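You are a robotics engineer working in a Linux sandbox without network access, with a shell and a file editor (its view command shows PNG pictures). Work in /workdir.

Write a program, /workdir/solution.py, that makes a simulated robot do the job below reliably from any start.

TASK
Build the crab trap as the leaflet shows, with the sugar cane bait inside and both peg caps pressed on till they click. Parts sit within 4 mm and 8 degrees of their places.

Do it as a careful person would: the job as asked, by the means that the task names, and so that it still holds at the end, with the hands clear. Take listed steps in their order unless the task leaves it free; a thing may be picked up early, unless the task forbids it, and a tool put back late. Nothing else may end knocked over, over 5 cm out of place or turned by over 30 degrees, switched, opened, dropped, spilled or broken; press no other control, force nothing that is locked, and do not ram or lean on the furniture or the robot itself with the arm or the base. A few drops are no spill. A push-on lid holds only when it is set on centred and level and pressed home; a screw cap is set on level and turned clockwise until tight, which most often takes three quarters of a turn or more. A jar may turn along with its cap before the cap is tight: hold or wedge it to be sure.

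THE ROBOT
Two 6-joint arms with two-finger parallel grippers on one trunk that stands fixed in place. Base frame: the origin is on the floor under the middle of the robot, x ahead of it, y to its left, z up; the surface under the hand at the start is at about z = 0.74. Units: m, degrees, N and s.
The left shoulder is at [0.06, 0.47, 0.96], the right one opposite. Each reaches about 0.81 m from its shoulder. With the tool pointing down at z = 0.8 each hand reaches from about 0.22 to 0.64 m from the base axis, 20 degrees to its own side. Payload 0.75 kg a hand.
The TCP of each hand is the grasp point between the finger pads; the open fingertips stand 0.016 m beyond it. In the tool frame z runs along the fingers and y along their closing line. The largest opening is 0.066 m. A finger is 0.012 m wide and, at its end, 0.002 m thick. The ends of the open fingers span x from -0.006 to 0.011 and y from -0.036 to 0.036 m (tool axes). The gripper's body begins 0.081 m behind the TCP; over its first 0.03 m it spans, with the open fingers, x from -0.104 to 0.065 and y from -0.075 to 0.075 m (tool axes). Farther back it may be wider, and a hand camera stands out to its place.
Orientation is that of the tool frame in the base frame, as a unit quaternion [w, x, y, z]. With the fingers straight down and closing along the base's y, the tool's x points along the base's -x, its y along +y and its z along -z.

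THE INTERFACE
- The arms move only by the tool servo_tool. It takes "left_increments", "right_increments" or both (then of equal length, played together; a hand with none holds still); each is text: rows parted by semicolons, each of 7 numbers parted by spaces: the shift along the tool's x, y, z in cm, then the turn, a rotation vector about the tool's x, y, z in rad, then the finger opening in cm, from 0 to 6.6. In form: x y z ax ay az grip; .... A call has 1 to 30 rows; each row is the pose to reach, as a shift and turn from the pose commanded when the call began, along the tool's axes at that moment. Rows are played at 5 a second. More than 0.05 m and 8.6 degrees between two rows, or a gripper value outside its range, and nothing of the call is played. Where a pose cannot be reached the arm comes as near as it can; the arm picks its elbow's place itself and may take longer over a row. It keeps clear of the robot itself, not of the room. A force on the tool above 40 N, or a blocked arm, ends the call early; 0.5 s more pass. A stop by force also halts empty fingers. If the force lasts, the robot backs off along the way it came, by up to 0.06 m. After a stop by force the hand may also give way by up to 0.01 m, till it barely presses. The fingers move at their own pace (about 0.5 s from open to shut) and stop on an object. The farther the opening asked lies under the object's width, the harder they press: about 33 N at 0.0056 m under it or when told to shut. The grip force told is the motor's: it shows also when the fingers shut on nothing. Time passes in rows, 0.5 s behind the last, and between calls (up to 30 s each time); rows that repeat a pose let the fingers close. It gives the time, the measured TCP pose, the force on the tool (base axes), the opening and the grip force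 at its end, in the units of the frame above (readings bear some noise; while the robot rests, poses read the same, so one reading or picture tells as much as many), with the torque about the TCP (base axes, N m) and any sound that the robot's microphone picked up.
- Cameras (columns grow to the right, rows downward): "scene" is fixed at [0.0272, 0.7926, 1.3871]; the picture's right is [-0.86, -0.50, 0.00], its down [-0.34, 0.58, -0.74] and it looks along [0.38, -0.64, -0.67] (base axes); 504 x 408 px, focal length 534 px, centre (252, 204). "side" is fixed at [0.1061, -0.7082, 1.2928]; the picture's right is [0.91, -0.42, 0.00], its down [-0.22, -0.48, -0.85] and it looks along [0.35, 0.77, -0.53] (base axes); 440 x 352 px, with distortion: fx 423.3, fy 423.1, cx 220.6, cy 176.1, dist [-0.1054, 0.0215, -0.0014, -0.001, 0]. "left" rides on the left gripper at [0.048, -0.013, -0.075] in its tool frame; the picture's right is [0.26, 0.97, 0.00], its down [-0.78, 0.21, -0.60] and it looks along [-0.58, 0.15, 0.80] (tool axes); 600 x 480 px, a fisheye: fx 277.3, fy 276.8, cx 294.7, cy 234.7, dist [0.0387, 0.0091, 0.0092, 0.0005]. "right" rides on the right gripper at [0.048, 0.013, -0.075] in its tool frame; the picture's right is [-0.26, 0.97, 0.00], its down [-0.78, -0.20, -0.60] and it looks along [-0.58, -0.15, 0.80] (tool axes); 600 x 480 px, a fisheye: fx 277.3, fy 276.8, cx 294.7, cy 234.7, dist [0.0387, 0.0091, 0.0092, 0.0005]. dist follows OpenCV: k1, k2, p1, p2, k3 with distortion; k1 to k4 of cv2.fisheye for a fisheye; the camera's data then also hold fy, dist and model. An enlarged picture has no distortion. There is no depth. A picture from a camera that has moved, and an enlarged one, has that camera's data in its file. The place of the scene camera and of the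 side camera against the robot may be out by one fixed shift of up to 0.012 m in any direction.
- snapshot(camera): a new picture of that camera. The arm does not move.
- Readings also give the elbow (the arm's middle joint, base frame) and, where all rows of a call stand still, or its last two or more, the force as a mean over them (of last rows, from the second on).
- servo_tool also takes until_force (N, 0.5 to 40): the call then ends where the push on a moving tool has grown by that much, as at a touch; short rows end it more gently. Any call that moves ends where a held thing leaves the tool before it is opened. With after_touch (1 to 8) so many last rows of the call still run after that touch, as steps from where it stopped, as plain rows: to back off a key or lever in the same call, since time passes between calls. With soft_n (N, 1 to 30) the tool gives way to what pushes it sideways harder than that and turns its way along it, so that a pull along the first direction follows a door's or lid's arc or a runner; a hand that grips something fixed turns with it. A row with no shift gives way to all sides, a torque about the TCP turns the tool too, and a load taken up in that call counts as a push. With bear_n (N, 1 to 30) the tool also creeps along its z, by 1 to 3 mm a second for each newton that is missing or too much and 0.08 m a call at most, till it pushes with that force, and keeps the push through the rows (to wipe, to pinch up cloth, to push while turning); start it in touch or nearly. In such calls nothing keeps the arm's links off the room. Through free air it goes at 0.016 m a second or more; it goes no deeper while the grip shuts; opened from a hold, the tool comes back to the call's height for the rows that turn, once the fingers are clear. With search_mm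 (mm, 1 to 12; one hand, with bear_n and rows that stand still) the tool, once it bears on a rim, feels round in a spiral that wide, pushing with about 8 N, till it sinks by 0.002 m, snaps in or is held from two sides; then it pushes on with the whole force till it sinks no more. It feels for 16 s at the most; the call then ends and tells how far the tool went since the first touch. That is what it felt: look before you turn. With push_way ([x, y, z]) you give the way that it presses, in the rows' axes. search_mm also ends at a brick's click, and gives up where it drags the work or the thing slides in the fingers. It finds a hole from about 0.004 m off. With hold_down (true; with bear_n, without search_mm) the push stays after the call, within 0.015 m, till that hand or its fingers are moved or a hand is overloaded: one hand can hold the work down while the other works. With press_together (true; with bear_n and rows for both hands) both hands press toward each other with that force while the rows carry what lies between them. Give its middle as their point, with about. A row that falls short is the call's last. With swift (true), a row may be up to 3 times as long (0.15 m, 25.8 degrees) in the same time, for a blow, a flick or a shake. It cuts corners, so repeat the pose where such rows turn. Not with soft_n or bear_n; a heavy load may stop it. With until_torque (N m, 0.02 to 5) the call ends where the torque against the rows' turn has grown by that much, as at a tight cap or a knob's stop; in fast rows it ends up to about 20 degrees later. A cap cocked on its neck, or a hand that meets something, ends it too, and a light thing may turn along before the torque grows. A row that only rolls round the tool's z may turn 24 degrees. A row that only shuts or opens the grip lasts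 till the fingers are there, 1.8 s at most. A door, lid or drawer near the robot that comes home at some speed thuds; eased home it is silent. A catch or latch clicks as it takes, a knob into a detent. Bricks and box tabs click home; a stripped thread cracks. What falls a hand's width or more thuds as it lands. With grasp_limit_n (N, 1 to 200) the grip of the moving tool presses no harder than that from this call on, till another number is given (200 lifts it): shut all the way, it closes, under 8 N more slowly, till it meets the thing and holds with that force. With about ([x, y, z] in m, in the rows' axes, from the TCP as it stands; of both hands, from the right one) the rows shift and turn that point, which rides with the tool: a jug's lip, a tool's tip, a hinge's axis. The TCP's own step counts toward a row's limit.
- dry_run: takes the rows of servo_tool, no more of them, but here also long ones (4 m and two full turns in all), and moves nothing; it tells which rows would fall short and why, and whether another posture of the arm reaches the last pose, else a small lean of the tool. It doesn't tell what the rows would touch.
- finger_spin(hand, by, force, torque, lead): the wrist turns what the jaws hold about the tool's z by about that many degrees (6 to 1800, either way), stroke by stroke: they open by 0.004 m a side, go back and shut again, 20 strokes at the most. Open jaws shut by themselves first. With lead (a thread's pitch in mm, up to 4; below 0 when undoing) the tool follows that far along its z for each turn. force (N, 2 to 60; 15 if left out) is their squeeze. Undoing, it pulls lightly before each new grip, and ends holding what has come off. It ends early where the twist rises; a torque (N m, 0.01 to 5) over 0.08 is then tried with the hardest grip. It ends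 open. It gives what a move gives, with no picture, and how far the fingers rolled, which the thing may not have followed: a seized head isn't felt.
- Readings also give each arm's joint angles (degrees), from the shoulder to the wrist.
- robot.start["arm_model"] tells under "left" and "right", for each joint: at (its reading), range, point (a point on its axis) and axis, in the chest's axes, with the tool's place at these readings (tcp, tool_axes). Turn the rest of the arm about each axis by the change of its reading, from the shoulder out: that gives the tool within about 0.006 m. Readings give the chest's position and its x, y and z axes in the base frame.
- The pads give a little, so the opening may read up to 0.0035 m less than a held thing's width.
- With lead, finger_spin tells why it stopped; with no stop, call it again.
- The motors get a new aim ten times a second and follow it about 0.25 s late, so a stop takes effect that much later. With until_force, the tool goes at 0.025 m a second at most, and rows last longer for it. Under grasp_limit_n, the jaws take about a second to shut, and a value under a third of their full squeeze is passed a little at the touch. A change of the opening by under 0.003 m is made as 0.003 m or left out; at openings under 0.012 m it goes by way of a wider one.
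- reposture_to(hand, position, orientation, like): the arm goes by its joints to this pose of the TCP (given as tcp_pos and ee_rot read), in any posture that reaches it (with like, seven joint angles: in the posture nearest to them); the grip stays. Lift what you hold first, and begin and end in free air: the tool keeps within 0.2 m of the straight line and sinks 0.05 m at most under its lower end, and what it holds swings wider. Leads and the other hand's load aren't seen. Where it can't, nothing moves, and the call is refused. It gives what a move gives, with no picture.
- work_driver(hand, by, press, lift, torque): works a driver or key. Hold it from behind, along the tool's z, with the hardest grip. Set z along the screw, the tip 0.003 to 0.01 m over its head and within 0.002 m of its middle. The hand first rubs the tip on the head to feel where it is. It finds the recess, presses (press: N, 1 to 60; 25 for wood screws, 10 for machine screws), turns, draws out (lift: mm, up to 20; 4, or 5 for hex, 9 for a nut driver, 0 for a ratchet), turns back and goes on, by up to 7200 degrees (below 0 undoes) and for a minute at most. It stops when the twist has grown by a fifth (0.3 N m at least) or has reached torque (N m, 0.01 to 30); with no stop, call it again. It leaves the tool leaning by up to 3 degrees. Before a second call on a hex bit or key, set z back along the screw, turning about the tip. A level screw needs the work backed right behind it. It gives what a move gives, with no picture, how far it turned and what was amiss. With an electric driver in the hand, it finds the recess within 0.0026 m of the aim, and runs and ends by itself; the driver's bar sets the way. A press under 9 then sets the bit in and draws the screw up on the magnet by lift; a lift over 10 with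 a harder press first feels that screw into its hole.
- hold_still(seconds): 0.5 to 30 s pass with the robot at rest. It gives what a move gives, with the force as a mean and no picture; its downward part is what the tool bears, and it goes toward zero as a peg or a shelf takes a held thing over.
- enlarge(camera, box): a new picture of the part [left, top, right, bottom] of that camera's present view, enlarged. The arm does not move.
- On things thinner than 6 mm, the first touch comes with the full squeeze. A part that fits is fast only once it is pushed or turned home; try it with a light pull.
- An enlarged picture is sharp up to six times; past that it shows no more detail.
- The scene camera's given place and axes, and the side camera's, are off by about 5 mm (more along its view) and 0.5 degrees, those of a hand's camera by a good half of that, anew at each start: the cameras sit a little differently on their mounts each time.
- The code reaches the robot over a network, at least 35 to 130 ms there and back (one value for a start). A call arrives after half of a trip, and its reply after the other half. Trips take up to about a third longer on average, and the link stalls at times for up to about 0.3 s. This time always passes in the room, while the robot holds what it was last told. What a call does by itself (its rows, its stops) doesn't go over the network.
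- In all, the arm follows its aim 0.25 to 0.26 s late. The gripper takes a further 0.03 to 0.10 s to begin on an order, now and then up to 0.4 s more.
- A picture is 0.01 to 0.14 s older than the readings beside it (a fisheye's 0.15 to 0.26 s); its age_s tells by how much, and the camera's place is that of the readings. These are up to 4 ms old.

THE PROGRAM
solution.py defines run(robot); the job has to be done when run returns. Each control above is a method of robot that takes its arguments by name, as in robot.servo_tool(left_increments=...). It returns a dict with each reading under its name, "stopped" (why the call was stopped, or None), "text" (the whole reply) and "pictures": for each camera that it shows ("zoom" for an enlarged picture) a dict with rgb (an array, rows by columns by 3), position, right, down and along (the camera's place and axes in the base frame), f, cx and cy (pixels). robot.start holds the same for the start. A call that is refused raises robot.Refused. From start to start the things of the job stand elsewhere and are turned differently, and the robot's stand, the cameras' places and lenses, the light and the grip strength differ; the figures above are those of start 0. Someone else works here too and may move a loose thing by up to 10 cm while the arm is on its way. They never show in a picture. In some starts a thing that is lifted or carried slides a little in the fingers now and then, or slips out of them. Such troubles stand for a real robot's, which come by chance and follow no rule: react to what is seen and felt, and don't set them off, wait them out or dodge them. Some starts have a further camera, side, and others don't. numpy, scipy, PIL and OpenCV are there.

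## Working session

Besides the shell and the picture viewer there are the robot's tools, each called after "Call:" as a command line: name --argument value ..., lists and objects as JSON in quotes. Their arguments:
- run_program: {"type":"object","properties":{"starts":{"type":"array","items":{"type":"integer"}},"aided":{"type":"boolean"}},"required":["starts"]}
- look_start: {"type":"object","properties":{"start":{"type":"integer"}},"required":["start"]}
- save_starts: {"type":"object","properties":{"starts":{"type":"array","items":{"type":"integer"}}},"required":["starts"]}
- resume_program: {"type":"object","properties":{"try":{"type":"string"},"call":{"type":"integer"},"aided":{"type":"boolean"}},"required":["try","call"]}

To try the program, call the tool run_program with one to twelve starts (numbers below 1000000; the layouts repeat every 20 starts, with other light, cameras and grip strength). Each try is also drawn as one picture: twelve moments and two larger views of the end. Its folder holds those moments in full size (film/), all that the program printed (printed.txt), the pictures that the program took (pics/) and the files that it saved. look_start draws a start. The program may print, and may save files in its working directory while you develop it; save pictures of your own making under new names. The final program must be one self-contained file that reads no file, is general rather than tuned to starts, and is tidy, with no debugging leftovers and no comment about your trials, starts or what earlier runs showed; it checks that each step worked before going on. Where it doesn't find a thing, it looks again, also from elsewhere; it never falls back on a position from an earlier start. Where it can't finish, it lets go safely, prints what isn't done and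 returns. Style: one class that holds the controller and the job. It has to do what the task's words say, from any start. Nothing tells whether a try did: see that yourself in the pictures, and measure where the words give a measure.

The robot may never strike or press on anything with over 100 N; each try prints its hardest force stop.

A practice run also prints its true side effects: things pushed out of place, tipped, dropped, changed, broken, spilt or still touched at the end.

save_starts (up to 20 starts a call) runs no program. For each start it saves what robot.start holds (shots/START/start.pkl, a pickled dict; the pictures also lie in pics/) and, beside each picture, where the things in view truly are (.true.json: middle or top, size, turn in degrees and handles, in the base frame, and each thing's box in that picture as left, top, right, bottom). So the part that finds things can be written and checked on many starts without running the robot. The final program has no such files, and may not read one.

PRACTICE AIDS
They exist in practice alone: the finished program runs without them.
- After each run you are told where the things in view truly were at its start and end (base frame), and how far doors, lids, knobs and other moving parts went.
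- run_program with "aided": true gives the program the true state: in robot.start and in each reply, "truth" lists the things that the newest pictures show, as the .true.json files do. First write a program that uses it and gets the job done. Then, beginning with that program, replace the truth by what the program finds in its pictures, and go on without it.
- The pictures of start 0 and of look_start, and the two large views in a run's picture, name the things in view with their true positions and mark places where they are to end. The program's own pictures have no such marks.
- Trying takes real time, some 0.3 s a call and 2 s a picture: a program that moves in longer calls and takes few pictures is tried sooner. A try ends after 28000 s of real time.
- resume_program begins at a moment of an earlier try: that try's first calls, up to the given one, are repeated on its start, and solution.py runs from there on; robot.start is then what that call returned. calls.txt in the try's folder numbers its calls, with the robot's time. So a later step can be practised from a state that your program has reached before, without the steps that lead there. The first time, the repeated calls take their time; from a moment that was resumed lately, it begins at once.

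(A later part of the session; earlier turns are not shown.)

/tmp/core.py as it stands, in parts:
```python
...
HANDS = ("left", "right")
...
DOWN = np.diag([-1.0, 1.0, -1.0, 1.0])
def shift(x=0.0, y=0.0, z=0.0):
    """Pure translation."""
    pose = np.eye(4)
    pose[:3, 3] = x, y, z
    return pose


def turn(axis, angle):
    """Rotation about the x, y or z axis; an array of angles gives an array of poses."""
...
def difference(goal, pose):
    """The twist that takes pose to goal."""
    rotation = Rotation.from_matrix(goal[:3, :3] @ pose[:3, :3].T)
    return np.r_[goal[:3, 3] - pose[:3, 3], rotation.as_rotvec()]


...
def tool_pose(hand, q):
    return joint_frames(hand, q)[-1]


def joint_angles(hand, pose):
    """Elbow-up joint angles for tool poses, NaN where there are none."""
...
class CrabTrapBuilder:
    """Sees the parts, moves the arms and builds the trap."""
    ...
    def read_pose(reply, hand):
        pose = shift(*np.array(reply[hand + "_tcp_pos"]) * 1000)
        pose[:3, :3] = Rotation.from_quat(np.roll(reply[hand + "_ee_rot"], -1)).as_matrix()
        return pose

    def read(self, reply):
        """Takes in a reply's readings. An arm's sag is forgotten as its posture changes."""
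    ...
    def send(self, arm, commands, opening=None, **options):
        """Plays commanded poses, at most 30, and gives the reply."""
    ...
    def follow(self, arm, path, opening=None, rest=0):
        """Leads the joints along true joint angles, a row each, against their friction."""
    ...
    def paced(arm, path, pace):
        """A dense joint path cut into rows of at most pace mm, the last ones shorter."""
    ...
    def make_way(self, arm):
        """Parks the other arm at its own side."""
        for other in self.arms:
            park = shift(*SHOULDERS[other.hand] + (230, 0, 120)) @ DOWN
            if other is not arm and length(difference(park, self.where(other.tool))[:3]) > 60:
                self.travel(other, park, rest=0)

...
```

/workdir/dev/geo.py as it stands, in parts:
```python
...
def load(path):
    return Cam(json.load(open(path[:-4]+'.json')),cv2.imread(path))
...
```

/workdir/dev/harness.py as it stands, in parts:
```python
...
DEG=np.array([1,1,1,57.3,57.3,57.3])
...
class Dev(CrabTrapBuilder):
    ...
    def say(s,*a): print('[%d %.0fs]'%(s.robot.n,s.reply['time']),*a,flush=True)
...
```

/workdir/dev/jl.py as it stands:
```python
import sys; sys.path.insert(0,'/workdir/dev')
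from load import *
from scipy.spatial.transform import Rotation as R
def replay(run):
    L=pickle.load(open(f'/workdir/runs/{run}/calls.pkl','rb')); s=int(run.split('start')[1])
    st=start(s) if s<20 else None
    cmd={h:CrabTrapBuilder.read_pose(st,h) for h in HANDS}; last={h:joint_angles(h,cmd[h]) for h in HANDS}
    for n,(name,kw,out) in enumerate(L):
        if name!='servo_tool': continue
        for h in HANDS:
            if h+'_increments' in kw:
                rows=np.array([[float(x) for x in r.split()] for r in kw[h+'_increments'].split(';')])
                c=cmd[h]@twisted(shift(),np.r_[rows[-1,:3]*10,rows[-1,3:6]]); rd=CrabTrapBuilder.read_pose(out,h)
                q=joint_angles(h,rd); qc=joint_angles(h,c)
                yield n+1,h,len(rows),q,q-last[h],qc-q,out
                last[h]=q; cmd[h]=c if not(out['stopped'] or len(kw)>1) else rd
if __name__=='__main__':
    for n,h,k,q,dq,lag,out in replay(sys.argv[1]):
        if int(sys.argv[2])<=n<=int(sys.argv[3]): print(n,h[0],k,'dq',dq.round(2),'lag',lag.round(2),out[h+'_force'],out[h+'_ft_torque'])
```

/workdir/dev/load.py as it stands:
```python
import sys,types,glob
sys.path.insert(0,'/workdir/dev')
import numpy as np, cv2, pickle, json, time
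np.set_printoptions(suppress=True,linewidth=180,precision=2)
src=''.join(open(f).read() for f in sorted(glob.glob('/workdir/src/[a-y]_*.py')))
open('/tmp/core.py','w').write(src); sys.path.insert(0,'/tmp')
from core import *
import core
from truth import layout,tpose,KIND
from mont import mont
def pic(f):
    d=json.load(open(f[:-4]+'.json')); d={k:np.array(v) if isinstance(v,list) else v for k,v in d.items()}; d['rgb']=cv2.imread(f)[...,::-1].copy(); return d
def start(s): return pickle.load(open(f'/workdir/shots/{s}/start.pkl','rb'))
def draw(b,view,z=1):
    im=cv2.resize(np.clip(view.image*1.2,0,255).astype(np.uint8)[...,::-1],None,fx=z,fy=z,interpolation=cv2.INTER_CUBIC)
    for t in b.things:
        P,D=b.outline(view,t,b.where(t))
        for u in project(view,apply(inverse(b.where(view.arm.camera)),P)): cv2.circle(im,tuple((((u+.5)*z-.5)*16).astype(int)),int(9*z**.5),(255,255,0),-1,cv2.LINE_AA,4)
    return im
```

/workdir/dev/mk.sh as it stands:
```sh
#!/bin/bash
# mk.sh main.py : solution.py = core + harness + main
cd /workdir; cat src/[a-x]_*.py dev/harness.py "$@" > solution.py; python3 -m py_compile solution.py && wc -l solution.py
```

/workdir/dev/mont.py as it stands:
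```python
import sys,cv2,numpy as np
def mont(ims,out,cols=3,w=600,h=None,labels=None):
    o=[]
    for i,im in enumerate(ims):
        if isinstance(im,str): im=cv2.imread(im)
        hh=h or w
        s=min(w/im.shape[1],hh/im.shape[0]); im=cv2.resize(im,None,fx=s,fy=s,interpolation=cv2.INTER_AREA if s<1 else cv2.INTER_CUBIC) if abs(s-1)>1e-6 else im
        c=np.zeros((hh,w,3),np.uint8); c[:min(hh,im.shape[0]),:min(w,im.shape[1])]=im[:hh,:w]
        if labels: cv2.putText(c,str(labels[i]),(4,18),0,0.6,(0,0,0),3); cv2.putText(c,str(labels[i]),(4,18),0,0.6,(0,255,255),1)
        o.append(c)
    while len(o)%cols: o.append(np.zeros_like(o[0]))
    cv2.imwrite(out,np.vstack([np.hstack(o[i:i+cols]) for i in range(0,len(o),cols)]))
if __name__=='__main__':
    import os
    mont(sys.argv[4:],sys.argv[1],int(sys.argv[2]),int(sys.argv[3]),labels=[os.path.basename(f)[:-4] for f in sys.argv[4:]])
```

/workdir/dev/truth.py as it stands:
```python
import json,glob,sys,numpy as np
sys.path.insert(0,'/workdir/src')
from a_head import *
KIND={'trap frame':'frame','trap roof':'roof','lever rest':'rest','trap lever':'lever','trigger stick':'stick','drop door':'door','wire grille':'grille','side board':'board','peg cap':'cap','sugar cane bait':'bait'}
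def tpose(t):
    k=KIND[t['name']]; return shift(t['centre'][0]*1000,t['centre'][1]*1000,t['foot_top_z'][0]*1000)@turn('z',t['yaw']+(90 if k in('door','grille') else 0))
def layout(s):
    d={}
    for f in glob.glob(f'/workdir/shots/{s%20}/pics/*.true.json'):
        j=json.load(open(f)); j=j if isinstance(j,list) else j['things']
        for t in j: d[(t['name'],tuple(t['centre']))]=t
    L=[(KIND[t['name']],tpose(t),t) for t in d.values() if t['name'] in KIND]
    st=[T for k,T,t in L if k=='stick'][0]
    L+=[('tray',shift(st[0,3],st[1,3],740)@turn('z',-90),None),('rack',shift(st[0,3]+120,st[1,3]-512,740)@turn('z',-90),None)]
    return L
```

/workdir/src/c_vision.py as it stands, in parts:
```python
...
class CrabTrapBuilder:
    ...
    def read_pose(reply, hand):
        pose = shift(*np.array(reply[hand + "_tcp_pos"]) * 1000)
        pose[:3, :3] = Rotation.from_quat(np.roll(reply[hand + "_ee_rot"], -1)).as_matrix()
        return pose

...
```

```bash
cd /workdir/dev && cat > c0.py <<'E'
from jl import *
for s in range(20):
    st=start(s); print(s,*[(h,st[h+'_tcp_pos'],(difference(CrabTrapBuilder.read_pose(st,h),DOWN)[3:]*57.3).round(2)) for h in HANDS])
for run in ['011_start10','011_start0','010_start0','010_start10']:
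    print(run)
    for n,h,k,q,dq,lag,out in replay(run):
        if k>4 and abs(lag).max()<3 and n<45:
            rd=tool_pose(h,q); c=tool_pose(h,q+lag); print('  ',n,h[0],k,'pos',rd[:3,3].round(0),'cmd-read',(difference(c,rd)*[1,1,1,57.3,57.3,57.3]).round(1),'dq',dq.round(0),'lag',lag.round(1))
E
python3 c0.py
```

```text
0 ('left', [0.3433, 0.0833, 1.0349], array([ 1.15,  0.8 , -0.34])) ('right', [0.3104, -0.1699, 1.0871], array([-0.69,  0.8 ,  0.23]))
1 ('left', [0.3347, 0.1129, 0.9895], array([ 1.03,  0.8 , -0.23])) ('right', [0.2597, -0.127, 1.0777], array([-1.03,  0.57,  0.23]))
2 ('left', [0.3285, 0.1314, 1.0561], array([ 1.03,  0.69, -0.23])) ('right', [0.3854, -0.1572, 0.9651], array([-0.8 ,  1.03,  0.34]))
3 ('left', [0.271, 0.1027, 1.0787], array([ 1.03,  0.57, -0.23])) ('right', [0.3881, -0.1509, 0.9652], array([-0.69,  0.8 ,  0.23]))
4 ('left', [0.3084, 0.1739, 1.0556], array([ 0.8 ,  0.57, -0.11])) ('right', [0.3297, -0.1252, 1.0421], array([-1.03,  0.8 ,  0.46]))
5 ('left', [0.3504, 0.0396, 0.9647], array([ 1.15,  0.8 , -0.34])) ('right', [0.3344, -0.2507, 1.0662], array([-0.69,  1.03,  0.11]))
6 ('left', [0.3527, 0.225, 1.0142], array([ 0.69,  0.92, -0.11])) ('right', [0.3448, -0.0705, 0.9646], array([-1.15,  0.69,  0.23]))
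7 ('left', [0.3469, 0.0646, 0.9641], array([ 1.03,  0.8 , -0.34])) ('right', [0.3594, -0.2128, 1.0603], array([-0.8 ,  1.03,  0.23]))
8 ('left', [0.3656, 0.2022, 1.0422], array([ 0.8 ,  0.92, -0.23])) ('right', [0.3284, -0.129, 1.0208], array([-1.03,  0.8 ,  0.23]))
9 ('left', [0.3283, 0.1301, 1.0101], array([ 0.92,  0.8 , -0.46])) ('right', [0.3654, -0.2021, 1.0181], array([-0.8 ,  0.92,  0.23]))
10 ('left', [0.2889, 0.0085, 1.0472], array([ 1.15,  0.57, -0.34])) ('right', [0.3785, -0.3265, 1.0539], array([-0.46,  1.03,  0.11]))
11 ('left', [0.3387, 0.1006, 1.0291], array([ 1.03,  0.8 , -0.34])) ('right', [0.3218, -0.1454, 1.0501], array([-0.92,  0.8 ,  0.23]))
12 ('left', [0.3187, 0.1535, 1.0269], array([ 1.03,  0.69, -0.11])) ('right', [0.3803, -0.1699, 0.9663], array([-0.8 ,  0.92,  0.34]))
13 ('left', [0.3339, 0.116, 1.0164], array([ 1.03,  0.8 , -0.23])) ('right', [0.3677, -0.198, 1.0243], array([-0.69,  0.92,  0.11]))
14 ('left', [0.3388, 0.0999, 1.0167], array([ 1.03,  0.8 , -0.34])) ('right', [0.3619, -0.2073, 0.9925], array([-0.8 ,  0.92,  0.23]))
15 ('left', [0.3024, 0.185, 1.0779], array([ 1.03,  0.8 , -0.11])) ('right', [0.3427, -0.0767, 0.9649], array([-1.15,  0.69,  0.34]))
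16 ('left', [0.3488, 0.0467, 0.9651], array([ 1.15,  0.8 , -0.34])) ('right', [0.3439, -0.2382, 1.0943], array([-0.69,  0.57,  0.  ]))
17 ('left', [0.3225, 0.1446, 1.0035], array([ 0.92,  0.57, -0.11])) ('right', [0.2717, -0.0984, 1.0577], array([-1.03,  0.57,  0.34]))
18 ('left', [0.3263, 0.1359, 1.0098], array([ 0.92,  0.69, -0.11])) ('right', [0.2736, -0.0926, 1.0735], array([-1.15,  0.57,  0.34]))
19 ('left', [0.2704, 0.1046, 1.0758], array([ 1.15,  0.57, -0.23])) ('right', [0.3199, -0.1499, 1.0619], array([-1.03,  0.69,  0.34]))
011_start10
   1 l 17 pos [ 284.  464. 1081.] cmd-read [ 0.9 -0.7  1.1  1.4 -0.4  0. ] dq [ 67. -64.  77.  -5. -15.  66.] lag [-1.4 -0.1 -0.2  1.4 -0.2 -1.3]
   2 r 17 pos [ 251. -116.  871.] cmd-read [-3.9  0.3 -2.3  0.2  0.8  0. ] dq [ 36.  16.  16.   3. -37. -47.] lag [ 0.1  0.1  0.3  1.  -0.2 -0.5]
   4 r 6 pos [ 251. -118.  823.] cmd-read [-4.6 -0.2 -2.9  0.2  0.9  0.1] dq [ 0.  5.  3.  0. -9. -0.] lag [ 0.1  0.2  0.4  1.3 -0.2 -0.9]
   11 r 5 pos [246. -97. 823.] cmd-read [-6.7  8.5 -0.8  1.1  0.8 -0.1] dq [ 3.  3. -5. -3.  3. 12.] lag [ 0.8  0.5 -0.6  1.7 -0.5 -0.1]
   12 r 5 pos [241. -69. 823.] cmd-read [-9.3  9.1 -0.9  1.2  0.5 -0. ] dq [ 2.  3. -6. -1.  3. 11.] lag [ 1.2  0.3 -0.3  1.2 -1.   0.4]
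   13 r 5 pos [235. -41. 823.] cmd-read [-9.3  9.2 -0.9  1.1  0.9  0.2] dq [ 3.  4. -7. -1.  3. 11.] lag [ 1.   0.5 -0.8  1.4 -0.5 -0. ]
   14 r 5 pos [231. -10. 823.] cmd-read [-9.8  8.3 -0.6  1.2  0.6  0.3] dq [ 2.  5. -9. -0.  4. 10.] lag [ 1.   0.3 -0.4  1.1 -0.9  0.2]
   18 r 9 pos [226.   8. 874.] cmd-read [-2.1  5.9 16.5  2.3  0.4  0.4] dq [ 0. -4. -3. -1.  9. -0.] lag [-0.  -1.6 -0.5  1.2 -0.  -0.7]
   20 r 18 pos [361. -47. 880.] cmd-read [-3.3 -0.  -3.1  0.2  0.6 -0. ] dq [-18.   4.  -9.   4.   7.  71.] lag [ 0.1 -0.1  0.8  0.6 -0.5 -0.1]
   21 r 12 pos [362. -48. 779.] cmd-read [-2.9 -1.7 -3.5  0.7  0.7 -0.1] dq [  0.   9.   5.  -0. -13.  -0.] lag [-0.2 -0.3  1.4  1.1 -1.2 -0.6]
011_start0
   1 r 11 pos [ 290. -466. 1077.] cmd-read [-1.  -1.1  1.9 -0.8 -0.3  0. ] dq [-52. -33.  36.   3.  -6. -47.] lag [ 0.4 -0.4 -0.1 -0.8  0.2  0.4]
   2 l 13 pos [282.  -4. 872.] cmd-read [-4.4  0.7 -6.4  0.6  0.6 -0.7] dq [-11.   9.  16.   1. -32.  60.] lag [-0.3  0.5  0.3 -0.3 -0.1  0.5]
   4 l 7 pos [282.  -5. 824.] cmd-read [-3.   2.1 -7.9  0.5  0.8  0. ] dq [-0.  4.  3.  0. -7.  0.] lag [-0.   0.6  0.4 -0.5 -0.3  0.2]
   8 l 5 pos [278.  23. 823.] cmd-read [ 0.8  1.3  8.  -0.9 -0.3 -0.5] dq [ 1. -5.  8. -1. -4.  9.] lag [ 0.2 -1.4  0.9 -0.2 -0.4  0.8]
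   9 l 5 pos [276.  54. 823.] cmd-read [-0.5 -1.   7.6 -0.9 -0.2 -0.7] dq [ 2. -5.  8. -1. -4. 10.] lag [ 0.  -1.1  0.4 -0.4 -0.1  1. ]
   10 l 5 pos [276.  84. 823.] cmd-read [-0.6 -1.4  6.8 -0.9 -0.2 -0.7] dq [ 2. -4.  7. -1. -3. 11.] lag [ 0.  -1.   0.3 -0.5 -0.1  1. ]
   11 l 5 pos [280. 113. 824.] cmd-read [-2.8 -0.9  5.4 -0.8 -0.3 -0.9] dq [ 3. -3.  5. -1. -2. 12.] lag [-0.3 -1.1  0.7 -0.3 -0.3  0.8]
   15 l 9 pos [280. 123. 891.] cmd-read [ 2.  -3.1  4.9 -1.  -0.5  0.2] dq [-0. -7. -4.  1. 11. -1.] lag [ 0.1 -0.5 -0.3 -0.2 -0.4 -0. ]
   17 l 16 pos [397.  48. 878.] cmd-read [ 4.1  1.1 -0.9 -0.1 -0.1  0.8] dq [  4.  28. -45.   5.  22. -89.] lag [ 0.4  0.4 -0.5 -0.  -0.  -0.3]
   18 l 13 pos [398.  46. 780.] cmd-read [-1.2  3.9 -8.2  0.4  0.6  0.2] dq [  0.   8.   5.  -0. -14.  -0.] lag [ 0.2  0.5  0.6 -0.2 -0.5  0.1]
010_start0
   1 r 11 pos [ 290. -466. 1078.] cmd-read [-0.9 -1.2  1.8 -0.9 -0.1  0. ] dq [-52. -33.  36.   3.  -6. -47.] lag [ 0.5 -0.3 -0.2 -0.9  0.2  0.4]
   2 l 10 pos [350. 141. 832.] cmd-read [-0.6  2.3 -4.   0.5 -0.  -0.3] dq [  5.   1.  39.   1. -41.  20.] lag [-0.   0.3  0.4  0.4 -0.4  0.1]
   4 l 7 pos [351. 138. 779.] cmd-read [-4.5  1.6 -6.4  0.7  0.3 -0.1] dq [-0.  6.  1. -0. -8. -0.] lag [-0.4  0.6  0.5  0.4 -0.4 -0.6]
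   10 l 8 pos [349. 140. 825.] cmd-read [ 3.1 -4.3  7.3 -0.8 -0.9 -0.4] dq [ 0. -6. -1. -0.  7.  0.] lag [-0.1 -0.6 -0.6  0.2  0.   0.2]
   12 l 9 pos [342. -34. 846.] cmd-read [-1.9  0.3 -2.8 -0.3 -0.2 -0.3] dq [-13.  25. -52.   2.  25.  -2.] lag [-0.2 -0.6  1.7  0.1 -1.4  0. ]
   14 l 7 pos [343. -36. 836.] cmd-read [ 0.7  3.8 -0.8  0.2  0.  -0.2] dq [ 0. -0.  2.  0. -3. -0.] lag [ 0.2 -0.7  1.5  0.  -0.7  0.4]
   29 l 9 pos [341. -29. 869.] cmd-read [ 2.9 -5.3 12.2 -1.1 -0.7 -0.2] dq [-0. -6. -4. -0. 10.  1.] lag [-0.  -0.  -2.2  0.1  0.9  0.3]
   31 l 20 pos [ 290.  474. 1079.] cmd-read [-1.6 -2.2  3.1  1.6  0.  -0.2] dq [ 64. -73.  59.  -7.  17.  38.] lag [-2.  -0.2 -0.4  1.7  0.7 -1.7]
   32 r 16 pos [ 387. -282.  866.] cmd-read [-2.  -0.6 -0.9 -0.5 -0.   0.5] dq [ 28.  38.   2.   5. -41. -65.] lag [ 0.3 -0.1  0.3 -0.6  0.   0.2]
   34 r 7 pos [ 388. -281.  815.] cmd-read [-3.6 -1.7 -3.7 -0.7  0.2  0.2] dq [ 0.  6.  3.  1. -9. -1.] lag [ 0.3  0.2  0.6 -0.8 -0.3  0.7]
   42 r 8 pos [ 387. -280.  861.] cmd-read [ 2.5  0.3  7.6  0.2 -1.4  0. ] dq [-0. -6. -3. -1.  8.  2.] lag [ 0.1 -1.2  0.1 -0.6 -0.3  0.4]
   44 r 19 pos [376. -64. 970.] cmd-read [-3.4  1.4 -3.2 -0.2  0.1  0.1] dq [ 26.  19. -52. -10.  35. 102.] lag [ 0.4  0.   0.6 -0.1 -0.4  0.3]
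010_start10
   1 r 7 pos [ 288. -468. 1083.] cmd-read [-1.7 -0.7 -1.3 -0.2  0.3 -0. ] dq [-26. -24.  18.   2.   4. -24.] lag [ 0.  -0.2  0.4 -0.3  0.1  0. ]
   2 l 12 pos [459.  50. 836.] cmd-read [ 1.3  3.5 -7.6  0.8  0.2 -0.4] dq [ 15.   6.  31.   6. -51.  26.] lag [ 0.2  0.7  0.1  0.3 -0.1  0.5]
   4 l 7 pos [457.  50. 778.] cmd-read [-0.2  0.6 -4.2  0.6 -0.5  0.1] dq [-0.  5.  2.  0. -6. -1.] lag [-0.3  0.4  0.1  1.1 -0.3 -0.9]
   9 l 8 pos [455.  50. 821.] cmd-read [ 4.8 -3.9 16.3 -1.4 -1.7 -0.4] dq [ 0. -4. -1. -1.  6.  1.] lag [ 0.  -1.5 -0.1  0.3 -0.6  0.3]
   11 l 19 pos [302. -72. 850.] cmd-read [-2.8 -3.  -2.1 -0.2 -0.1 -0.7] dq [-11.   5. -13. -26.  13. 109.] lag [-0.4  0.5 -0.5 -0.1 -0.1  0.4]
   13 l 6 pos [301. -73. 834.] cmd-read [ 1.2  2.  -3.7  0.1  0.5 -0.2] dq [-0.  1.  2. -1. -3.  1.] lag [ 0.3  0.3  0.2 -0.5  0.   0.7]
   28 l 9 pos [300. -62. 862.] cmd-read [ 2.1 -3.  14.3 -0.9 -0.6  0.4] dq [ 0. -6. -3.  1.  9. -3.] lag [-0.  -0.9 -1.   0.2  0.7 -0.8]
   30 l 21 pos [ 286.  463. 1076.] cmd-read [-2.7 -0.4  4.7  1.9  0.1  1. ] dq [ 61. -73.  56.  19.  23. -71.] lag [-1.8 -0.4 -0.7  1.9  1.  -2.7]
   31 r 16 pos [ 336. -381.  869.] cmd-read [-3.3  0.2 -4.  -0.2  0.7  0.6] dq [ 18.  25.  20.  -1. -44. -71.] lag [ 0.2  0.5  0.4 -0.  -0.1 -0.4]
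   33 r 7 pos [ 338. -382.  815.] cmd-read [-3.7 -2.4 -3.8 -0.2  0.9 -0.2] dq [ -0.   9.   3.   0. -12.  -1.] lag [-0.3  0.5  0.4  0.1  0.1 -0.1]
   37 r 8 pos [ 335. -382.  861.] cmd-read [ 4.5  0.8  4.6  0.3 -1.2 -0.1] dq [-0. -8. -2.  0. 10.  0.] lag [-0.  -0.6 -0.4 -0.1 -0.3  0.1]
   39 r 17 pos [ 408. -134.  954.] cmd-read [-0.9  3.1  2.5  0.9 -0.1  0.4] dq [ 26.  28. -62.  -0.  38. -58.] lag [ 0.1 -0.3  0.   0.6 -0.4 -0.4]
   41 r 6 pos [ 408. -133.  941.] cmd-read [-4.   1.9 -2.2  0.6  0.5  0.1] dq [-0.  1.  2.  0. -2. -0.] lag [ 0.2 -0.3  1.   0.8 -0.7 -0.1]
```

```bash
cd /workdir && cat > dev/m3.py <<'E'
def main(b):
    b.verbose=False; R=b.robot; D=[]; rng=np.random.default_rng(int(R.start['left_tcp_pos'][0]*1e4))
    for arm in b.arms:
        p=shift(*b.read_pose(R.start,arm.hand)[:3,3].round())@DOWN; p[2,3]=1040
        r=R.reposture_to(hand=arm.hand,position=list(p[:3,3]/1000),orientation=[0,0,1,0]); b.read(r); arm.command=p; print(r['text'][-300:]); b.say(arm.hand,difference(p,b.read_pose(r,arm.hand))*DEG)
    for arm in b.arms:
        s=1 if arm.hand=='left' else -1
        b.make_way(arm)
        for x,y,z,t in ((300,300,960,0),(420,200,950,10),(330,20,950,0),(360,-60,960,20),(480,330,940,-15),(300,100,1050,-20)):
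            q0=joint_angles(arm.hand,shift(x,s*y,z)@turn('z',-s*40)@DOWN@turn('y',t))
            b.follow(arm,b.paced(arm,np.linspace(arm.q,q0,10),34))
            qc=q0.copy()
            for k in range(4):
                sg=rng.choice([-1,1],6) if k%2==0 else -sg
                sg[1]=(1,-1,1,-1)[k]
                q1=q0+sg*np.array([1,1.3,1.6,1.5,1.5,2])
                b.send(arm,list(tool_pose(arm.hand,np.linspace(qc,q1,4)[1:]))); D.append((arm.hand,0,sg,q1,arm.q,q1-qc,b.reply[arm.hand+'_force'])); qc=q1
                for n in range(3 if k<2 else 0):
                    qc=qc+sg*.15; b.send(arm,[tool_pose(arm.hand,qc)]); D.append((arm.hand,n+1,sg,qc,arm.q,sg*.15,b.reply[arm.hand+'_force']))
    pickle.dump(D,open('fr.pkl','wb'))
E
dev/mk.sh dev/m3.py
```

```text
1089 solution.py
```

Call:
run_program --starts '[0,10,21,33]'

```text
start 0: the program ran to its end; ended at 40 s after 36 calls; force stops 0; side effects: none; picture: runs/012_start0/film.png
truly, at the start (base frame, m): trap frame middle [0.402, -0.008, 0.806], turned 19.0 degrees; sugar cane bait middle [0.347, 0.141, 0.76], turned -105.0 degrees; side board middle [0.388, -0.235, 0.785], turned -90.0 degrees; side board middle [0.45, -0.235, 0.785], turned -90.0 degrees; wire grille middle [0.512, -0.177, 0.785], turned 0.0 degrees; trap roof middle [0.49, 0.323, 0.753], turned -90.0 degrees; drop door middle [0.512, -0.293, 0.818], turned 0.0 degrees; lever rest middle [0.258, 0.49, 0.771], turned 63.0 degrees; trap lever middle [0.386, 0.319, 0.764], turned -90.0 degrees; trigger stick middle [0.33, 0.277, 0.807], turned -90.0 degrees; peg cap middle [0.489, 0.124, 0.75], turned 21.0 degrees; peg cap middle [0.307, 0.467, 0.75], turned -88.0 degrees; crab trap leaflet middle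 [0.669, 0.257, 0.873], turned -90.0 degrees
truly, at the end (base frame, m): trap frame middle [0.402, -0.008, 0.806], turned 19.0 degrees; sugar cane bait middle [0.347, 0.141, 0.76], turned -105.0 degrees; side board middle [0.388, -0.235, 0.785], turned -90.0 degrees; side board middle [0.45, -0.235, 0.785], turned -90.0 degrees; wire grille middle [0.512, -0.177, 0.785], turned 0.0 degrees; trap roof middle [0.49, 0.323, 0.753], turned -90.0 degrees; drop door middle [0.512, -0.293, 0.818], turned 0.0 degrees; lever rest middle [0.258, 0.49, 0.771], turned 63.0 degrees; trap lever middle [0.386, 0.319, 0.764], turned -90.0 degrees; trigger stick middle [0.33, 0.277, 0.807], turned -90.0 degrees; peg cap middle [0.489, 0.124, 0.75], turned 21.0 degrees; peg cap middle [0.307, 0.467, 0.75], turned -88.0 degrees; mainsail middle [0.566, -0.627, 0.851], turned 90.0 degrees; hummingbird feeder leaflet middle [0.671, -0.167, 0.873], turned 90.0 degrees; crab trap leaflet middle [0.669, 0.257, 0.873], turned -90.0 degrees

start 10: the program ran to its end; ended at 40 s after 36 calls; force stops 0; side effects: none; picture: runs/012_start10/film.png
truly, at the start (base frame, m): trap frame middle [0.365, -0.082, 0.806], turned -6.0 degrees; sugar cane bait middle [0.459, 0.046, 0.76], turned 165.0 degrees; side board middle [0.338, -0.335, 0.785], turned -90.0 degrees; side board middle [0.4, -0.335, 0.785], turned -90.0 degrees; wire grille middle [0.462, -0.277, 0.785], turned 0.0 degrees; trap roof middle [0.441, 0.196, 0.753], turned -90.0 degrees; drop door middle [0.462, -0.393, 0.818], turned 0.0 degrees; lever rest middle [0.25, 0.085, 0.771], turned 4.0 degrees; trap lever middle [0.337, 0.221, 0.764], turned -90.0 degrees; trigger stick middle [0.28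, 0.177, 0.807], turned -90.0 degrees; peg cap middle [0.345, 0.023, 0.75], turned -111.0 degrees; peg cap middle [0.213, 0.298, 0.75], turned -28.0 degrees; hummingbird feeder leaflet middle [0.621, -0.267, 0.873], turned 90.0 degrees; crab trap leaflet middle [0.619, 0.157, 0.873], turned -90.0 degrees; mainsail middle [0.517, -0.727, 0.851], turned 90.0 degrees
truly, at the end (base frame, m): trap frame middle [0.365, -0.082, 0.806], turned -6.0 degrees; sugar cane bait middle [0.459, 0.046, 0.76], turned 165.0 degrees; side board middle [0.338, -0.335, 0.785], turned -90.0 degrees; side board middle [0.4, -0.335, 0.785], turned -90.0 degrees; wire grille middle [0.462, -0.277, 0.785], turned 0.0 degrees; trap roof middle [0.441, 0.196, 0.753], turned -90.0 degrees; drop door middle [0.462, -0.393, 0.818], turned 0.0 degrees; lever rest middle [0.25, 0.085, 0.771], turned 4.0 degrees; trap lever middle [0.337, 0.221, 0.764], turned -90.0 degrees; trigger stick middle [0.28, 0.177, 0.807], turned -90.0 degrees; peg cap middle [0.345, 0.023, 0.75], turned -111.0 degrees; peg cap middle [0.213, 0.298, 0.75], turned -28.0 degrees; crab trap leaflet middle [0.619, 0.157, 0.873], turned -90.0 degrees; mainsail middle [0.517, -0.727, 0.851], turned 90.0 degrees; hummingbird feeder leaflet middle [0.621, -0.267, 0.873], turned 90.0 degrees; brass thumb nut middle [0.35, 0.45, 0.757], turned -90.0 degrees

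start 21: the program ran to its end; ended at 39 s after 36 calls; force stops 0; side effects: none; picture: runs/012_start21/film.png
truly, at the start (base frame, m): trap frame middle [0.362, 0.044, 0.806], turned 122.0 degrees; sugar cane bait middle [0.284, 0.323, 0.752], turned 96.0 degrees; side board middle [0.388, -0.235, 0.785], turned -90.0 degrees; side board middle [0.45, -0.235, 0.785], turned -90.0 degrees; wire grille middle [0.512, -0.177, 0.785], turned 0.0 degrees; trap roof middle [0.49, 0.323, 0.753], turned -90.0 degrees; drop door middle [0.512, -0.293, 0.818], turned 0.0 degrees; lever rest middle [0.353, 0.368, 0.779], turned -178.0 degrees; trap lever middle [0.393, 0.318, 0.764], turned -92.0 degrees; trigger stick middle [0.33, 0.277, 0.807], turned -90.0 degrees; peg cap middle [0.39, 0.483, 0.75], turned 46.0 degrees; peg cap middle [0.271, 0.211, 0.75], turned 172.0 degrees; hummingbird feeder leaflet middle [0.671, -0.167, 0.873], turned 90.0 degrees; crab trap leaflet middle [0.669, 0.257, 0.873], turned -90.0 degrees
truly, at the end (base frame, m): trap frame middle [0.362, 0.044, 0.806], turned 122.0 degrees; sugar cane bait middle [0.284, 0.323, 0.752], turned 96.0 degrees; side board middle [0.388, -0.235, 0.785], turned -90.0 degrees; side board middle [0.45, -0.235, 0.785], turned -90.0 degrees; wire grille middle [0.512, -0.177, 0.785], turned 0.0 degrees; trap roof middle [0.49, 0.323, 0.753], turned -90.0 degrees; drop door middle [0.512, -0.293, 0.818], turned 0.0 degrees; lever rest middle [0.353, 0.368, 0.779], turned -178.0 degrees; trap lever middle [0.393, 0.318, 0.764], turned -92.0 degrees; trigger stick middle [0.33, 0.277, 0.807], turned -90.0 degrees; peg cap middle [0.39, 0.483, 0.75], turned 46.0 degrees; peg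 cap middle [0.271, 0.211, 0.75], turned 172.0 degrees; mainsail middle [0.566, -0.627, 0.851], turned 90.0 degrees; hummingbird feeder leaflet middle [0.671, -0.167, 0.873], turned 90.0 degrees; crab trap leaflet middle [0.669, 0.257, 0.873], turned -90.0 degrees

start 33: the program ran to its end; ended at 39 s after 36 calls; force stops 0; side effects: none; picture: runs/012_start33/film.png
truly, at the start (base frame, m): trap frame middle [0.382, 0.04, 0.806], turned 58.0 degrees; sugar cane bait middle [0.214, 0.408, 0.76], turned 57.0 degrees; side board middle [0.338, -0.235, 0.785], turned -90.0 degrees; side board middle [0.4, -0.235, 0.785], turned -90.0 degrees; wire grille middle [0.462, -0.177, 0.785], turned 0.0 degrees; trap roof middle [0.44, 0.323, 0.753], turned -90.0 degrees; drop door middle [0.462, -0.293, 0.818], turned 0.0 degrees; lever rest middle [0.207, 0.24, 0.771], turned 146.0 degrees; trap lever middle [0.336, 0.319, 0.764], turned -90.0 degrees; trigger stick middle [0.28, 0.277, 0.807], turned -90.0 degrees; peg cap middle [0.229, 0.126, 0.75], turned 161.0 degrees; peg cap middle [0.225, 0.172, 0.75], turned 98.0 degrees; hummingbird feeder leaflet middle [0.621, -0.167, 0.873], turned 90.0 degrees; crab trap leaflet middle [0.619, 0.257, 0.873], turned -90.0 degrees
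truly, at the end (base frame, m): trap frame middle [0.382, 0.04, 0.806], turned 58.0 degrees; sugar cane bait middle [0.214, 0.408, 0.76], turned 57.0 degrees; side board middle [0.338, -0.235, 0.785], turned -90.0 degrees; side board middle [0.4, -0.235, 0.785], turned -90.0 degrees; wire grille middle [0.462, -0.177, 0.785], turned 0.0 degrees; trap roof middle [0.44, 0.323, 0.753], turned -90.0 degrees; drop door middle [0.462, -0.293, 0.818], turned 0.0 degrees; lever rest middle [0.207, 0.24, 0.771], turned 146.0 degrees; trap lever middle [0.336, 0.319, 0.764], turned -90.0 degrees; trigger stick middle [0.28, 0.277, 0.807], turned -90.0 degrees; peg cap middle [0.229, 0.126, 0.75], turned 161.0 degrees; peg cap middle [0.225, 0.172, 0.75], turned 98.0 degrees; mainsail middle [0.516, -0.627, 0.851], turned 90.0 degrees; hummingbird feeder leaflet middle [0.621, -0.167, 0.873], turned 90.0 degrees; crab trap leaflet middle [0.619, 0.257, 0.873], turned -90.0 degrees; foresail middle [0.644, -0.605, 0.837], turned 90.0 degrees
```

```bash
cd /workdir && grep -v '^$' runs/012_start0/printed.txt | cut -c1-220
```

```text
-1.9, -1.2, -2.6]
right_ft_torque: [0.09, -0.11, -0.02]
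right_width: 0.0661
right_grip_force: 0.2
right_joint angles: [50.1, 7.3, 0.0, 75.7, 0.2, 98.2, 49.8]
right_elbow: [0.1221, -0.396, 1.2499]
chest position: [0.0001, 0.0003, 0.9601]
chest axes: [[1.0, 0.0, 0.0], [0.0, 1.0, 0.0], [0.0, 0.0, 1.0]]
[1 1s] left [-0.8   0.9   9.7  -0.92 -0.8   0.34]
: [5.5, 5.6, 2.5]
right_ft_torque: [-0.04, 0.01, -0.03]
right_width: 0.0661
right_grip_force: 0.2
right_joint angles: [50.1, 7.3, 0.0, 86.4, 0.2, 87.8, 49.8]
right_elbow: [0.1221, -0.396, 1.2499]
chest position: [0.0001, 0.0003, 0.9601]
chest axes: [[1.0, 0.0, 0.0], [0.0, 1.0, 0.0], [0.0, 0.0, 1.0]]
[2 2s] right [-0.5  -0.6   9.3   1.03 -1.15 -0.23]
numpy/linalg/_linalg.py:2431: RuntimeWarning: invalid value encountered in det
  r = _umath_linalg.det(a, signature=signature)
Traceback (most recent call last):
  File "solution.py", line 1067, in run
    try: main(b)
         ~~~~^^^
  File "solution.py", line 1080, in main
    b.follow(arm,b.paced(arm,np.linspace(arm.q,q0,10),34))
                 ~~~~~~~^^^^^^^^^^^^^^^^^^^^^^^^^^^^^^^^^
  File "solution.py", line 796, in paced
    turns = Rotation.from_matrix(poses[1:, :3, :3] @ np.swapaxes(poses[:-1, :3, :3], 1, 2))
  File "scipy/spatial/transform/_rotation.pyx", line 1159, in scipy.spatial.transform._rotation.Rotation.from_matrix
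numpy.linalg.LinAlgError: SVD did not converge
```

```bash
cd /workdir && python3 - <<'E'
s=open('dev/m3.py').read()
s=s.replace("(330,20,950,0),(360,-60,960,20),(480,330,940,-15),(300,100,1050,-20)","(330,20,950,0),(330,-30,950,15),(480,330,940,-15),(280,140,1050,-10)").replace("print(r['text'][-300:]); ","")
open('dev/m3.py','w').write(s)
import sys; sys.path.insert(0,'src')
from a_head import *
for x,y,z,t in ((300,300,960,0),(420,200,950,10),(330,20,950,0),(330,-30,950,15),(480,330,940,-15),(280,140,1050,-10)):
    print(joint_angles('left',shift(x,y,z)@turn('z',-40)@DOWN@turn('y',t)).round())
E
dev/mk.sh dev/m3.py
```

```text
[-35.  -9. 119.   0.  69.   5.]
[-37.  27.  73.   1.  90.   3.]
[-59.  36.  57.   0.  87. -19.]
[-60.  nan  nan  nan  nan  nan]
[-16.  11. 101.  -7.  55.  28.]
[-58.   1.  92.   3.  78. -18.]
1089 solution.py
```

```bash
cd /workdir && sed -i 's/(330,-30,950,15)/(330,-30,950,-5)/' dev/m3.py && python3 - <<'E'
import sys; sys.path.insert(0,'src')
from a_head import *
print(joint_angles('left',shift(330,-30,950)@turn('z',-40)@DOWN@turn('y',-5)).round())
E
dev/mk.sh dev/m3.py
```

```text
[-62.  44.  43.   2.  88. -22.]
1089 solution.py
```

Call:
run_program --starts '[0,21,33]' --aided true

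```text
start 0: the program ran to its end; ended at 151 s after 136 calls; force stops 0; side effects: none; picture: runs/013_start0/film.png
truly, at the start (base frame, m): trap frame middle [0.402, -0.008, 0.806], turned 19.0 degrees; sugar cane bait middle [0.347, 0.141, 0.76], turned -105.0 degrees; side board middle [0.388, -0.235, 0.785], turned -90.0 degrees; side board middle [0.45, -0.235, 0.785], turned -90.0 degrees; wire grille middle [0.512, -0.177, 0.785], turned 0.0 degrees; trap roof middle [0.49, 0.323, 0.753], turned -90.0 degrees; drop door middle [0.512, -0.293, 0.818], turned 0.0 degrees; lever rest middle [0.258, 0.49, 0.771], turned 63.0 degrees; trap lever middle [0.386, 0.319, 0.764], turned -90.0 degrees; trigger stick middle [0.33, 0.277, 0.807], turned -90.0 degrees; peg cap middle [0.489, 0.124, 0.75], turned 21.0 degrees; peg cap middle [0.307, 0.467, 0.75], turned -88.0 degrees; crab trap leaflet middle [0.669, 0.257, 0.873], turned -90.0 degrees
truly, at the end (base frame, m): trap frame middle [0.402, -0.008, 0.806], turned 19.0 degrees; sugar cane bait middle [0.347, 0.141, 0.76], turned -105.0 degrees; side board middle [0.388, -0.235, 0.785], turned -90.0 degrees; side board middle [0.45, -0.235, 0.785], turned -90.0 degrees; wire grille middle [0.512, -0.177, 0.785], turned 0.0 degrees; trap roof middle [0.49, 0.323, 0.753], turned -90.0 degrees; drop door middle [0.512, -0.293, 0.818], turned 0.0 degrees; lever rest middle [0.258, 0.49, 0.771], turned 63.0 degrees; trap lever middle [0.386, 0.319, 0.764], turned -90.0 degrees; trigger stick middle [0.33, 0.277, 0.807], turned -90.0 degrees; peg cap middle [0.489, 0.124, 0.75], turned 21.0 degrees; peg cap middle [0.307, 0.467, 0.75], turned -88.0 degrees; brass thumb nut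 middle [0.347, 0.55, 0.757], turned -90.0 degrees; brass thumb nut middle [0.4, 0.55, 0.757], turned -90.0 degrees; brass thumb nut middle [0.453, 0.55, 0.757], turned -90.0 degrees; cover batten middle [0.422, 0.622, 0.763], turned 0.0 degrees

start 21: the program ran to its end; ended at 147 s after 136 calls; force stops 0; side effects: none; picture: runs/013_start21/film.png
truly, at the start (base frame, m): trap frame middle [0.362, 0.044, 0.806], turned 122.0 degrees; sugar cane bait middle [0.284, 0.323, 0.752], turned 96.0 degrees; side board middle [0.388, -0.235, 0.785], turned -90.0 degrees; side board middle [0.45, -0.235, 0.785], turned -90.0 degrees; wire grille middle [0.512, -0.177, 0.785], turned 0.0 degrees; trap roof middle [0.49, 0.323, 0.753], turned -90.0 degrees; drop door middle [0.512, -0.293, 0.818], turned 0.0 degrees; lever rest middle [0.353, 0.368, 0.779], turned -178.0 degrees; trap lever middle [0.393, 0.318, 0.764], turned -92.0 degrees; trigger stick middle [0.33, 0.277, 0.807], turned -90.0 degrees; peg cap middle [0.39, 0.483, 0.75], turned 46.0 degrees; peg cap middle [0.271, 0.211, 0.75], turned 172.0 degrees; hummingbird feeder leaflet middle [0.671, -0.167, 0.873], turned 90.0 degrees; crab trap leaflet middle [0.669, 0.257, 0.873], turned -90.0 degrees
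truly, at the end (base frame, m): trap frame middle [0.362, 0.044, 0.806], turned 122.0 degrees; sugar cane bait middle [0.284, 0.323, 0.752], turned 96.0 degrees; side board middle [0.388, -0.235, 0.785], turned -90.0 degrees; side board middle [0.45, -0.235, 0.785], turned -90.0 degrees; wire grille middle [0.512, -0.177, 0.785], turned 0.0 degrees; trap roof middle [0.49, 0.323, 0.753], turned -90.0 degrees; drop door middle [0.512, -0.293, 0.818], turned 0.0 degrees; lever rest middle [0.353, 0.368, 0.779], turned -178.0 degrees; trap lever middle [0.393, 0.318, 0.764], turned -92.0 degrees; trigger stick middle [0.33, 0.277, 0.807], turned -90.0 degrees; peg cap middle [0.39, 0.483, 0.75], turned 46.0 degrees; peg cap middle [0.271, 0.211, 0.75], turned 172.0 degrees; brass thumb nut middle [0.347, 0.55, 0.757], turned -90.0 degrees; brass thumb nut middle [0.4, 0.55, 0.757], turned -90.0 degrees; brass thumb nut middle [0.453, 0.55, 0.757], turned -90.0 degrees; cover batten middle [0.422, 0.622, 0.763], turned 0.0 degrees

start 33: the program ran to its end; ended at 148 s after 136 calls; force stops 0; side effects: none; picture: runs/013_start33/film.png
truly, at the start (base frame, m): trap frame middle [0.382, 0.04, 0.806], turned 58.0 degrees; sugar cane bait middle [0.214, 0.408, 0.76], turned 57.0 degrees; side board middle [0.338, -0.235, 0.785], turned -90.0 degrees; side board middle [0.4, -0.235, 0.785], turned -90.0 degrees; wire grille middle [0.462, -0.177, 0.785], turned 0.0 degrees; trap roof middle [0.44, 0.323, 0.753], turned -90.0 degrees; drop door middle [0.462, -0.293, 0.818], turned 0.0 degrees; lever rest middle [0.207, 0.24, 0.771], turned 146.0 degrees; trap lever middle [0.336, 0.319, 0.764], turned -90.0 degrees; trigger stick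 middle [0.28, 0.277, 0.807], turned -90.0 degrees; peg cap middle [0.229, 0.126, 0.75], turned 161.0 degrees; peg cap middle [0.225, 0.172, 0.75], turned 98.0 degrees; hummingbird feeder leaflet middle [0.621, -0.167, 0.873], turned 90.0 degrees; crab trap leaflet middle [0.619, 0.257, 0.873], turned -90.0 degrees
truly, at the end (base frame, m): trap frame middle [0.382, 0.04, 0.806], turned 58.0 degrees; sugar cane bait middle [0.214, 0.408, 0.76], turned 57.0 degrees; side board middle [0.338, -0.235, 0.785], turned -90.0 degrees; side board middle [0.4, -0.235, 0.785], turned -90.0 degrees; wire grille middle [0.462, -0.177, 0.785], turned 0.0 degrees; trap roof middle [0.44, 0.323, 0.753], turned -90.0 degrees; drop door middle [0.462, -0.293, 0.818], turned 0.0 degrees; lever rest middle [0.207, 0.24, 0.771], turned 146.0 degrees; trap lever middle [0.336, 0.319, 0.764], turned -90.0 degrees; trigger stick middle [0.28, 0.277, 0.807], turned -90.0 degrees; peg cap middle [0.229, 0.126, 0.75], turned 161.0 degrees; peg cap middle [0.225, 0.172, 0.75], turned 98.0 degrees; brass thumb nut middle [0.297, 0.55, 0.757], turned -90.0 degrees; brass thumb nut middle [0.35, 0.55, 0.757], turned -90.0 degrees; brass thumb nut middle [0.403, 0.55, 0.757], turned -90.0 degrees; cover batten middle [0.372, 0.622, 0.763], turned 0.0 degrees
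```

```bash
cd /workdir/dev && cat > fr2.py <<'E'
from load import *
A={}
for s in (0,21,33):
    D=pickle.load(open(f'../runs/013_start{s}/fr.pkl','rb'))
    for h in HANDS:
        d=[x for x in D if x[0]==h]; 
        out=[]
        for p in range(6):
            e=d[p*10:p*10+10]; lag=np.array([x[3]-x[4] for x in e]); sg=np.array([x[2] for x in e]); n=np.array([x[1] for x in e]); mv=np.array([x[5] for x in e])
            ok=(np.arange(10)[:,None]>=4)&(abs(mv)>1)|((n>0)[:,None]&(np.arange(10)[:,None]>=4))
            ok=np.ones_like(ok); ok[8]=abs(mv[8])>1
            up=np.array([lag[(sg[:,j]>0)&ok[:,j],j].mean() for j in range(6)]); dn=np.array([lag[(sg[:,j]<0)&ok[:,j],j].mean() for j in range(6)])
            out.append(np.r_[(up+dn)/2,(up-dn)/2]); A.setdefault(p,[]).append((e[0][3],out[-1]))
        print(s,h,'mean',np.mean(out,0))
for p in A: print(p,A[p][0][0].round(),np.mean([a[1] for a in A[p]],0),'sd',np.std([a[1] for a in A[p]],0))
D=pickle.load(open(f'../runs/013_start0/fr.pkl','rb'))
for x in D[10:20]+D[30:40]: print(x[1],x[2],(x[3]-x[4]).round(2),x[6])
E
python3 fr2.py
```

```text
0 left mean [-0.01 -1.   -0.67 -0.01  0.04  0.    0.31  0.6   0.35  0.12  0.19  0.34]
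0 right mean [-0.07 -1.09 -0.57  0.04  0.03 -0.03  0.36  0.65  0.25  0.14  0.05  0.38]
21 left mean [ 0.01 -1.01 -0.61  0.02  0.04 -0.03  0.31  0.65  0.44  0.13  0.11  0.29]
21 right mean [ 0.03 -1.04 -0.61 -0.04  0.02  0.02  0.24  0.67  0.51  0.19  0.16  0.3 ]
33 left mean [ 0.01 -1.1  -0.46 -0.03 -0.06 -0.04  0.26  0.66  0.38  0.14  0.1   0.23]
33 right mean [-0.02 -0.99 -0.61  0.05  0.04 -0.04  0.29  0.71  0.36  0.15  0.19  0.25]
0 [-36.  -7. 118.   2.  68.   7.] [-0.02 -0.62 -0.55  0.01  0.05 -0.01  0.33  0.44  0.45  0.15  0.11  0.28] sd [0.08 0.06 0.06 0.04 0.08 0.05 0.07 0.07 0.09 0.05 0.04 0.06]
1 [-38.  28.  75.   2.  91.   5.] [-0.02 -1.1  -0.56 -0.01  0.08 -0.03  0.3   0.77  0.4   0.12  0.19  0.29] sd [0.03 0.05 0.06 0.03 0.04 0.02 0.03 0.04 0.12 0.04 0.06 0.03]
2 [-60.  37.  56.   2.  85. -21.] [ 0.   -1.29 -0.55  0.    0.03 -0.03  0.29  0.78  0.22  0.17  0.13  0.35] sd [0.04 0.03 0.07 0.05 0.06 0.06 0.04 0.1  0.14 0.04 0.16 0.06]
3 [-61.  46.  44.   3.  90. -24.] [ 0.01 -1.43 -0.59 -0.05 -0.07  0.01  0.28  0.76  0.33  0.14  0.11  0.3 ] sd [0.02 0.12 0.23 0.03 0.14 0.06 0.02 0.11 0.22 0.03 0.1  0.08]
4 [-15.  12. 102.  -6.  56.  30.] [ 0.01 -0.99 -0.6   0.04 -0.01 -0.01  0.26  0.63  0.41  0.13  0.11  0.27] sd [0.07 0.06 0.04 0.08 0.06 0.12 0.08 0.04 0.07 0.07 0.07 0.12]
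5 [-59.   2.  90.   5.  80. -20.] [-0.04 -0.8  -0.68  0.02  0.03 -0.05  0.31  0.55  0.49  0.15  0.15  0.3 ] sd [0.08 0.08 0.11 0.08 0.1  0.08 0.04 0.06 0.06 0.04 0.07 0.07]
0 [-1  1  1  1  1  1] [-0.34 -0.3  -0.46  0.15  0.44  0.37] [2.4, -1.8, 2.9]
1 [-1  1  1  1  1  1] [-0.32 -0.34 -0.43  0.21  0.4   0.33] [0.8, -0.7, 2.7]
2 [-1  1  1  1  1  1] [-0.34 -0.24 -0.4   0.31  0.46  0.32] [0.9, 0.1, 2.8]
3 [-1  1  1  1  1  1] [-0.29 -0.17 -0.37 -0.04  0.53  0.37] [0.7, -0.1, 2.0]
0 [ 1 -1 -1 -1 -1 -1] [ 0.2  -1.75 -0.92 -0.27 -0.53 -0.48] [-1.3, -0.5, -3.9]
1 [ 1 -1 -1 -1 -1 -1] [ 0.21 -1.84 -0.96  0.01 -0.24 -0.3 ] [-0.4, -0.3, -4.7]
2 [ 1 -1 -1 -1 -1 -1] [ 0.33 -1.86 -0.88 -0.19 -0.16 -0.12] [2.0, -0.8, -4.5]
3 [ 1 -1 -1 -1 -1 -1] [ 0.12 -1.98 -0.7  -0.11 -0.35 -0.39] [-0.1, -0.1, -4.0]
0 [ 1  1 -1  1  1 -1] [-0.33 -0.47 -0.12  0.07 -0.02  0.09] [-1.6, 0.9, 1.1]
0 [-1 -1  1 -1 -1  1] [-0.48 -1.84 -0.   -0.27  0.07  0.13] [10.6, -7.7, 0.7]
0 [ 1  1  1  1  1 -1] [ 0.38 -0.47 -0.51 -0.03  0.24 -0.38] [-0.6, 1.8, 0.6]
1 [ 1  1  1  1  1 -1] [ 0.31 -0.39 -1.24  0.09  0.69 -0.35] [3.1, -6.5, 3.1]
2 [ 1  1  1  1  1 -1] [ 0.32 -0.85 -0.67 -0.05 -0.18 -0.33] [-9.0, 15.1, -2.4]
3 [ 1  1  1  1  1 -1] [ 0.3  -0.56 -0.78  0.03  0.34 -0.27] [-3.4, 4.8, 0.7]
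0 [-1 -1 -1 -1 -1  1] [-0.09 -1.78 -1.58 -0.29 -0.11  0.55] [-1.6, 1.7, -4.0]
1 [-1 -1 -1 -1 -1  1] [-0.24 -1.97 -1.43 -0.07 -0.05  0.34] [-0.4, 1.1, -4.7]
2 [-1 -1 -1 -1 -1  1] [-0.41 -1.96 -1.1   0.07 -0.12  0.43] [2.5, -2.6, -3.0]
3 [-1 -1 -1 -1 -1  1] [-0.33 -2.13 -0.66 -0.22 -0.35  0.33] [-1.0, 2.4, -4.5]
0 [ 1  1 -1 -1 -1  1] [ 0.18 -0.6  -0.25  0.22 -0.12 -0.06] [-1.6, 2.0, 0.3]
0 [-1 -1  1  1  1 -1] [-0.35 -2.18 -0.33  0.17  0.26 -0.48] [7.5, -16.0, 0.8]
```

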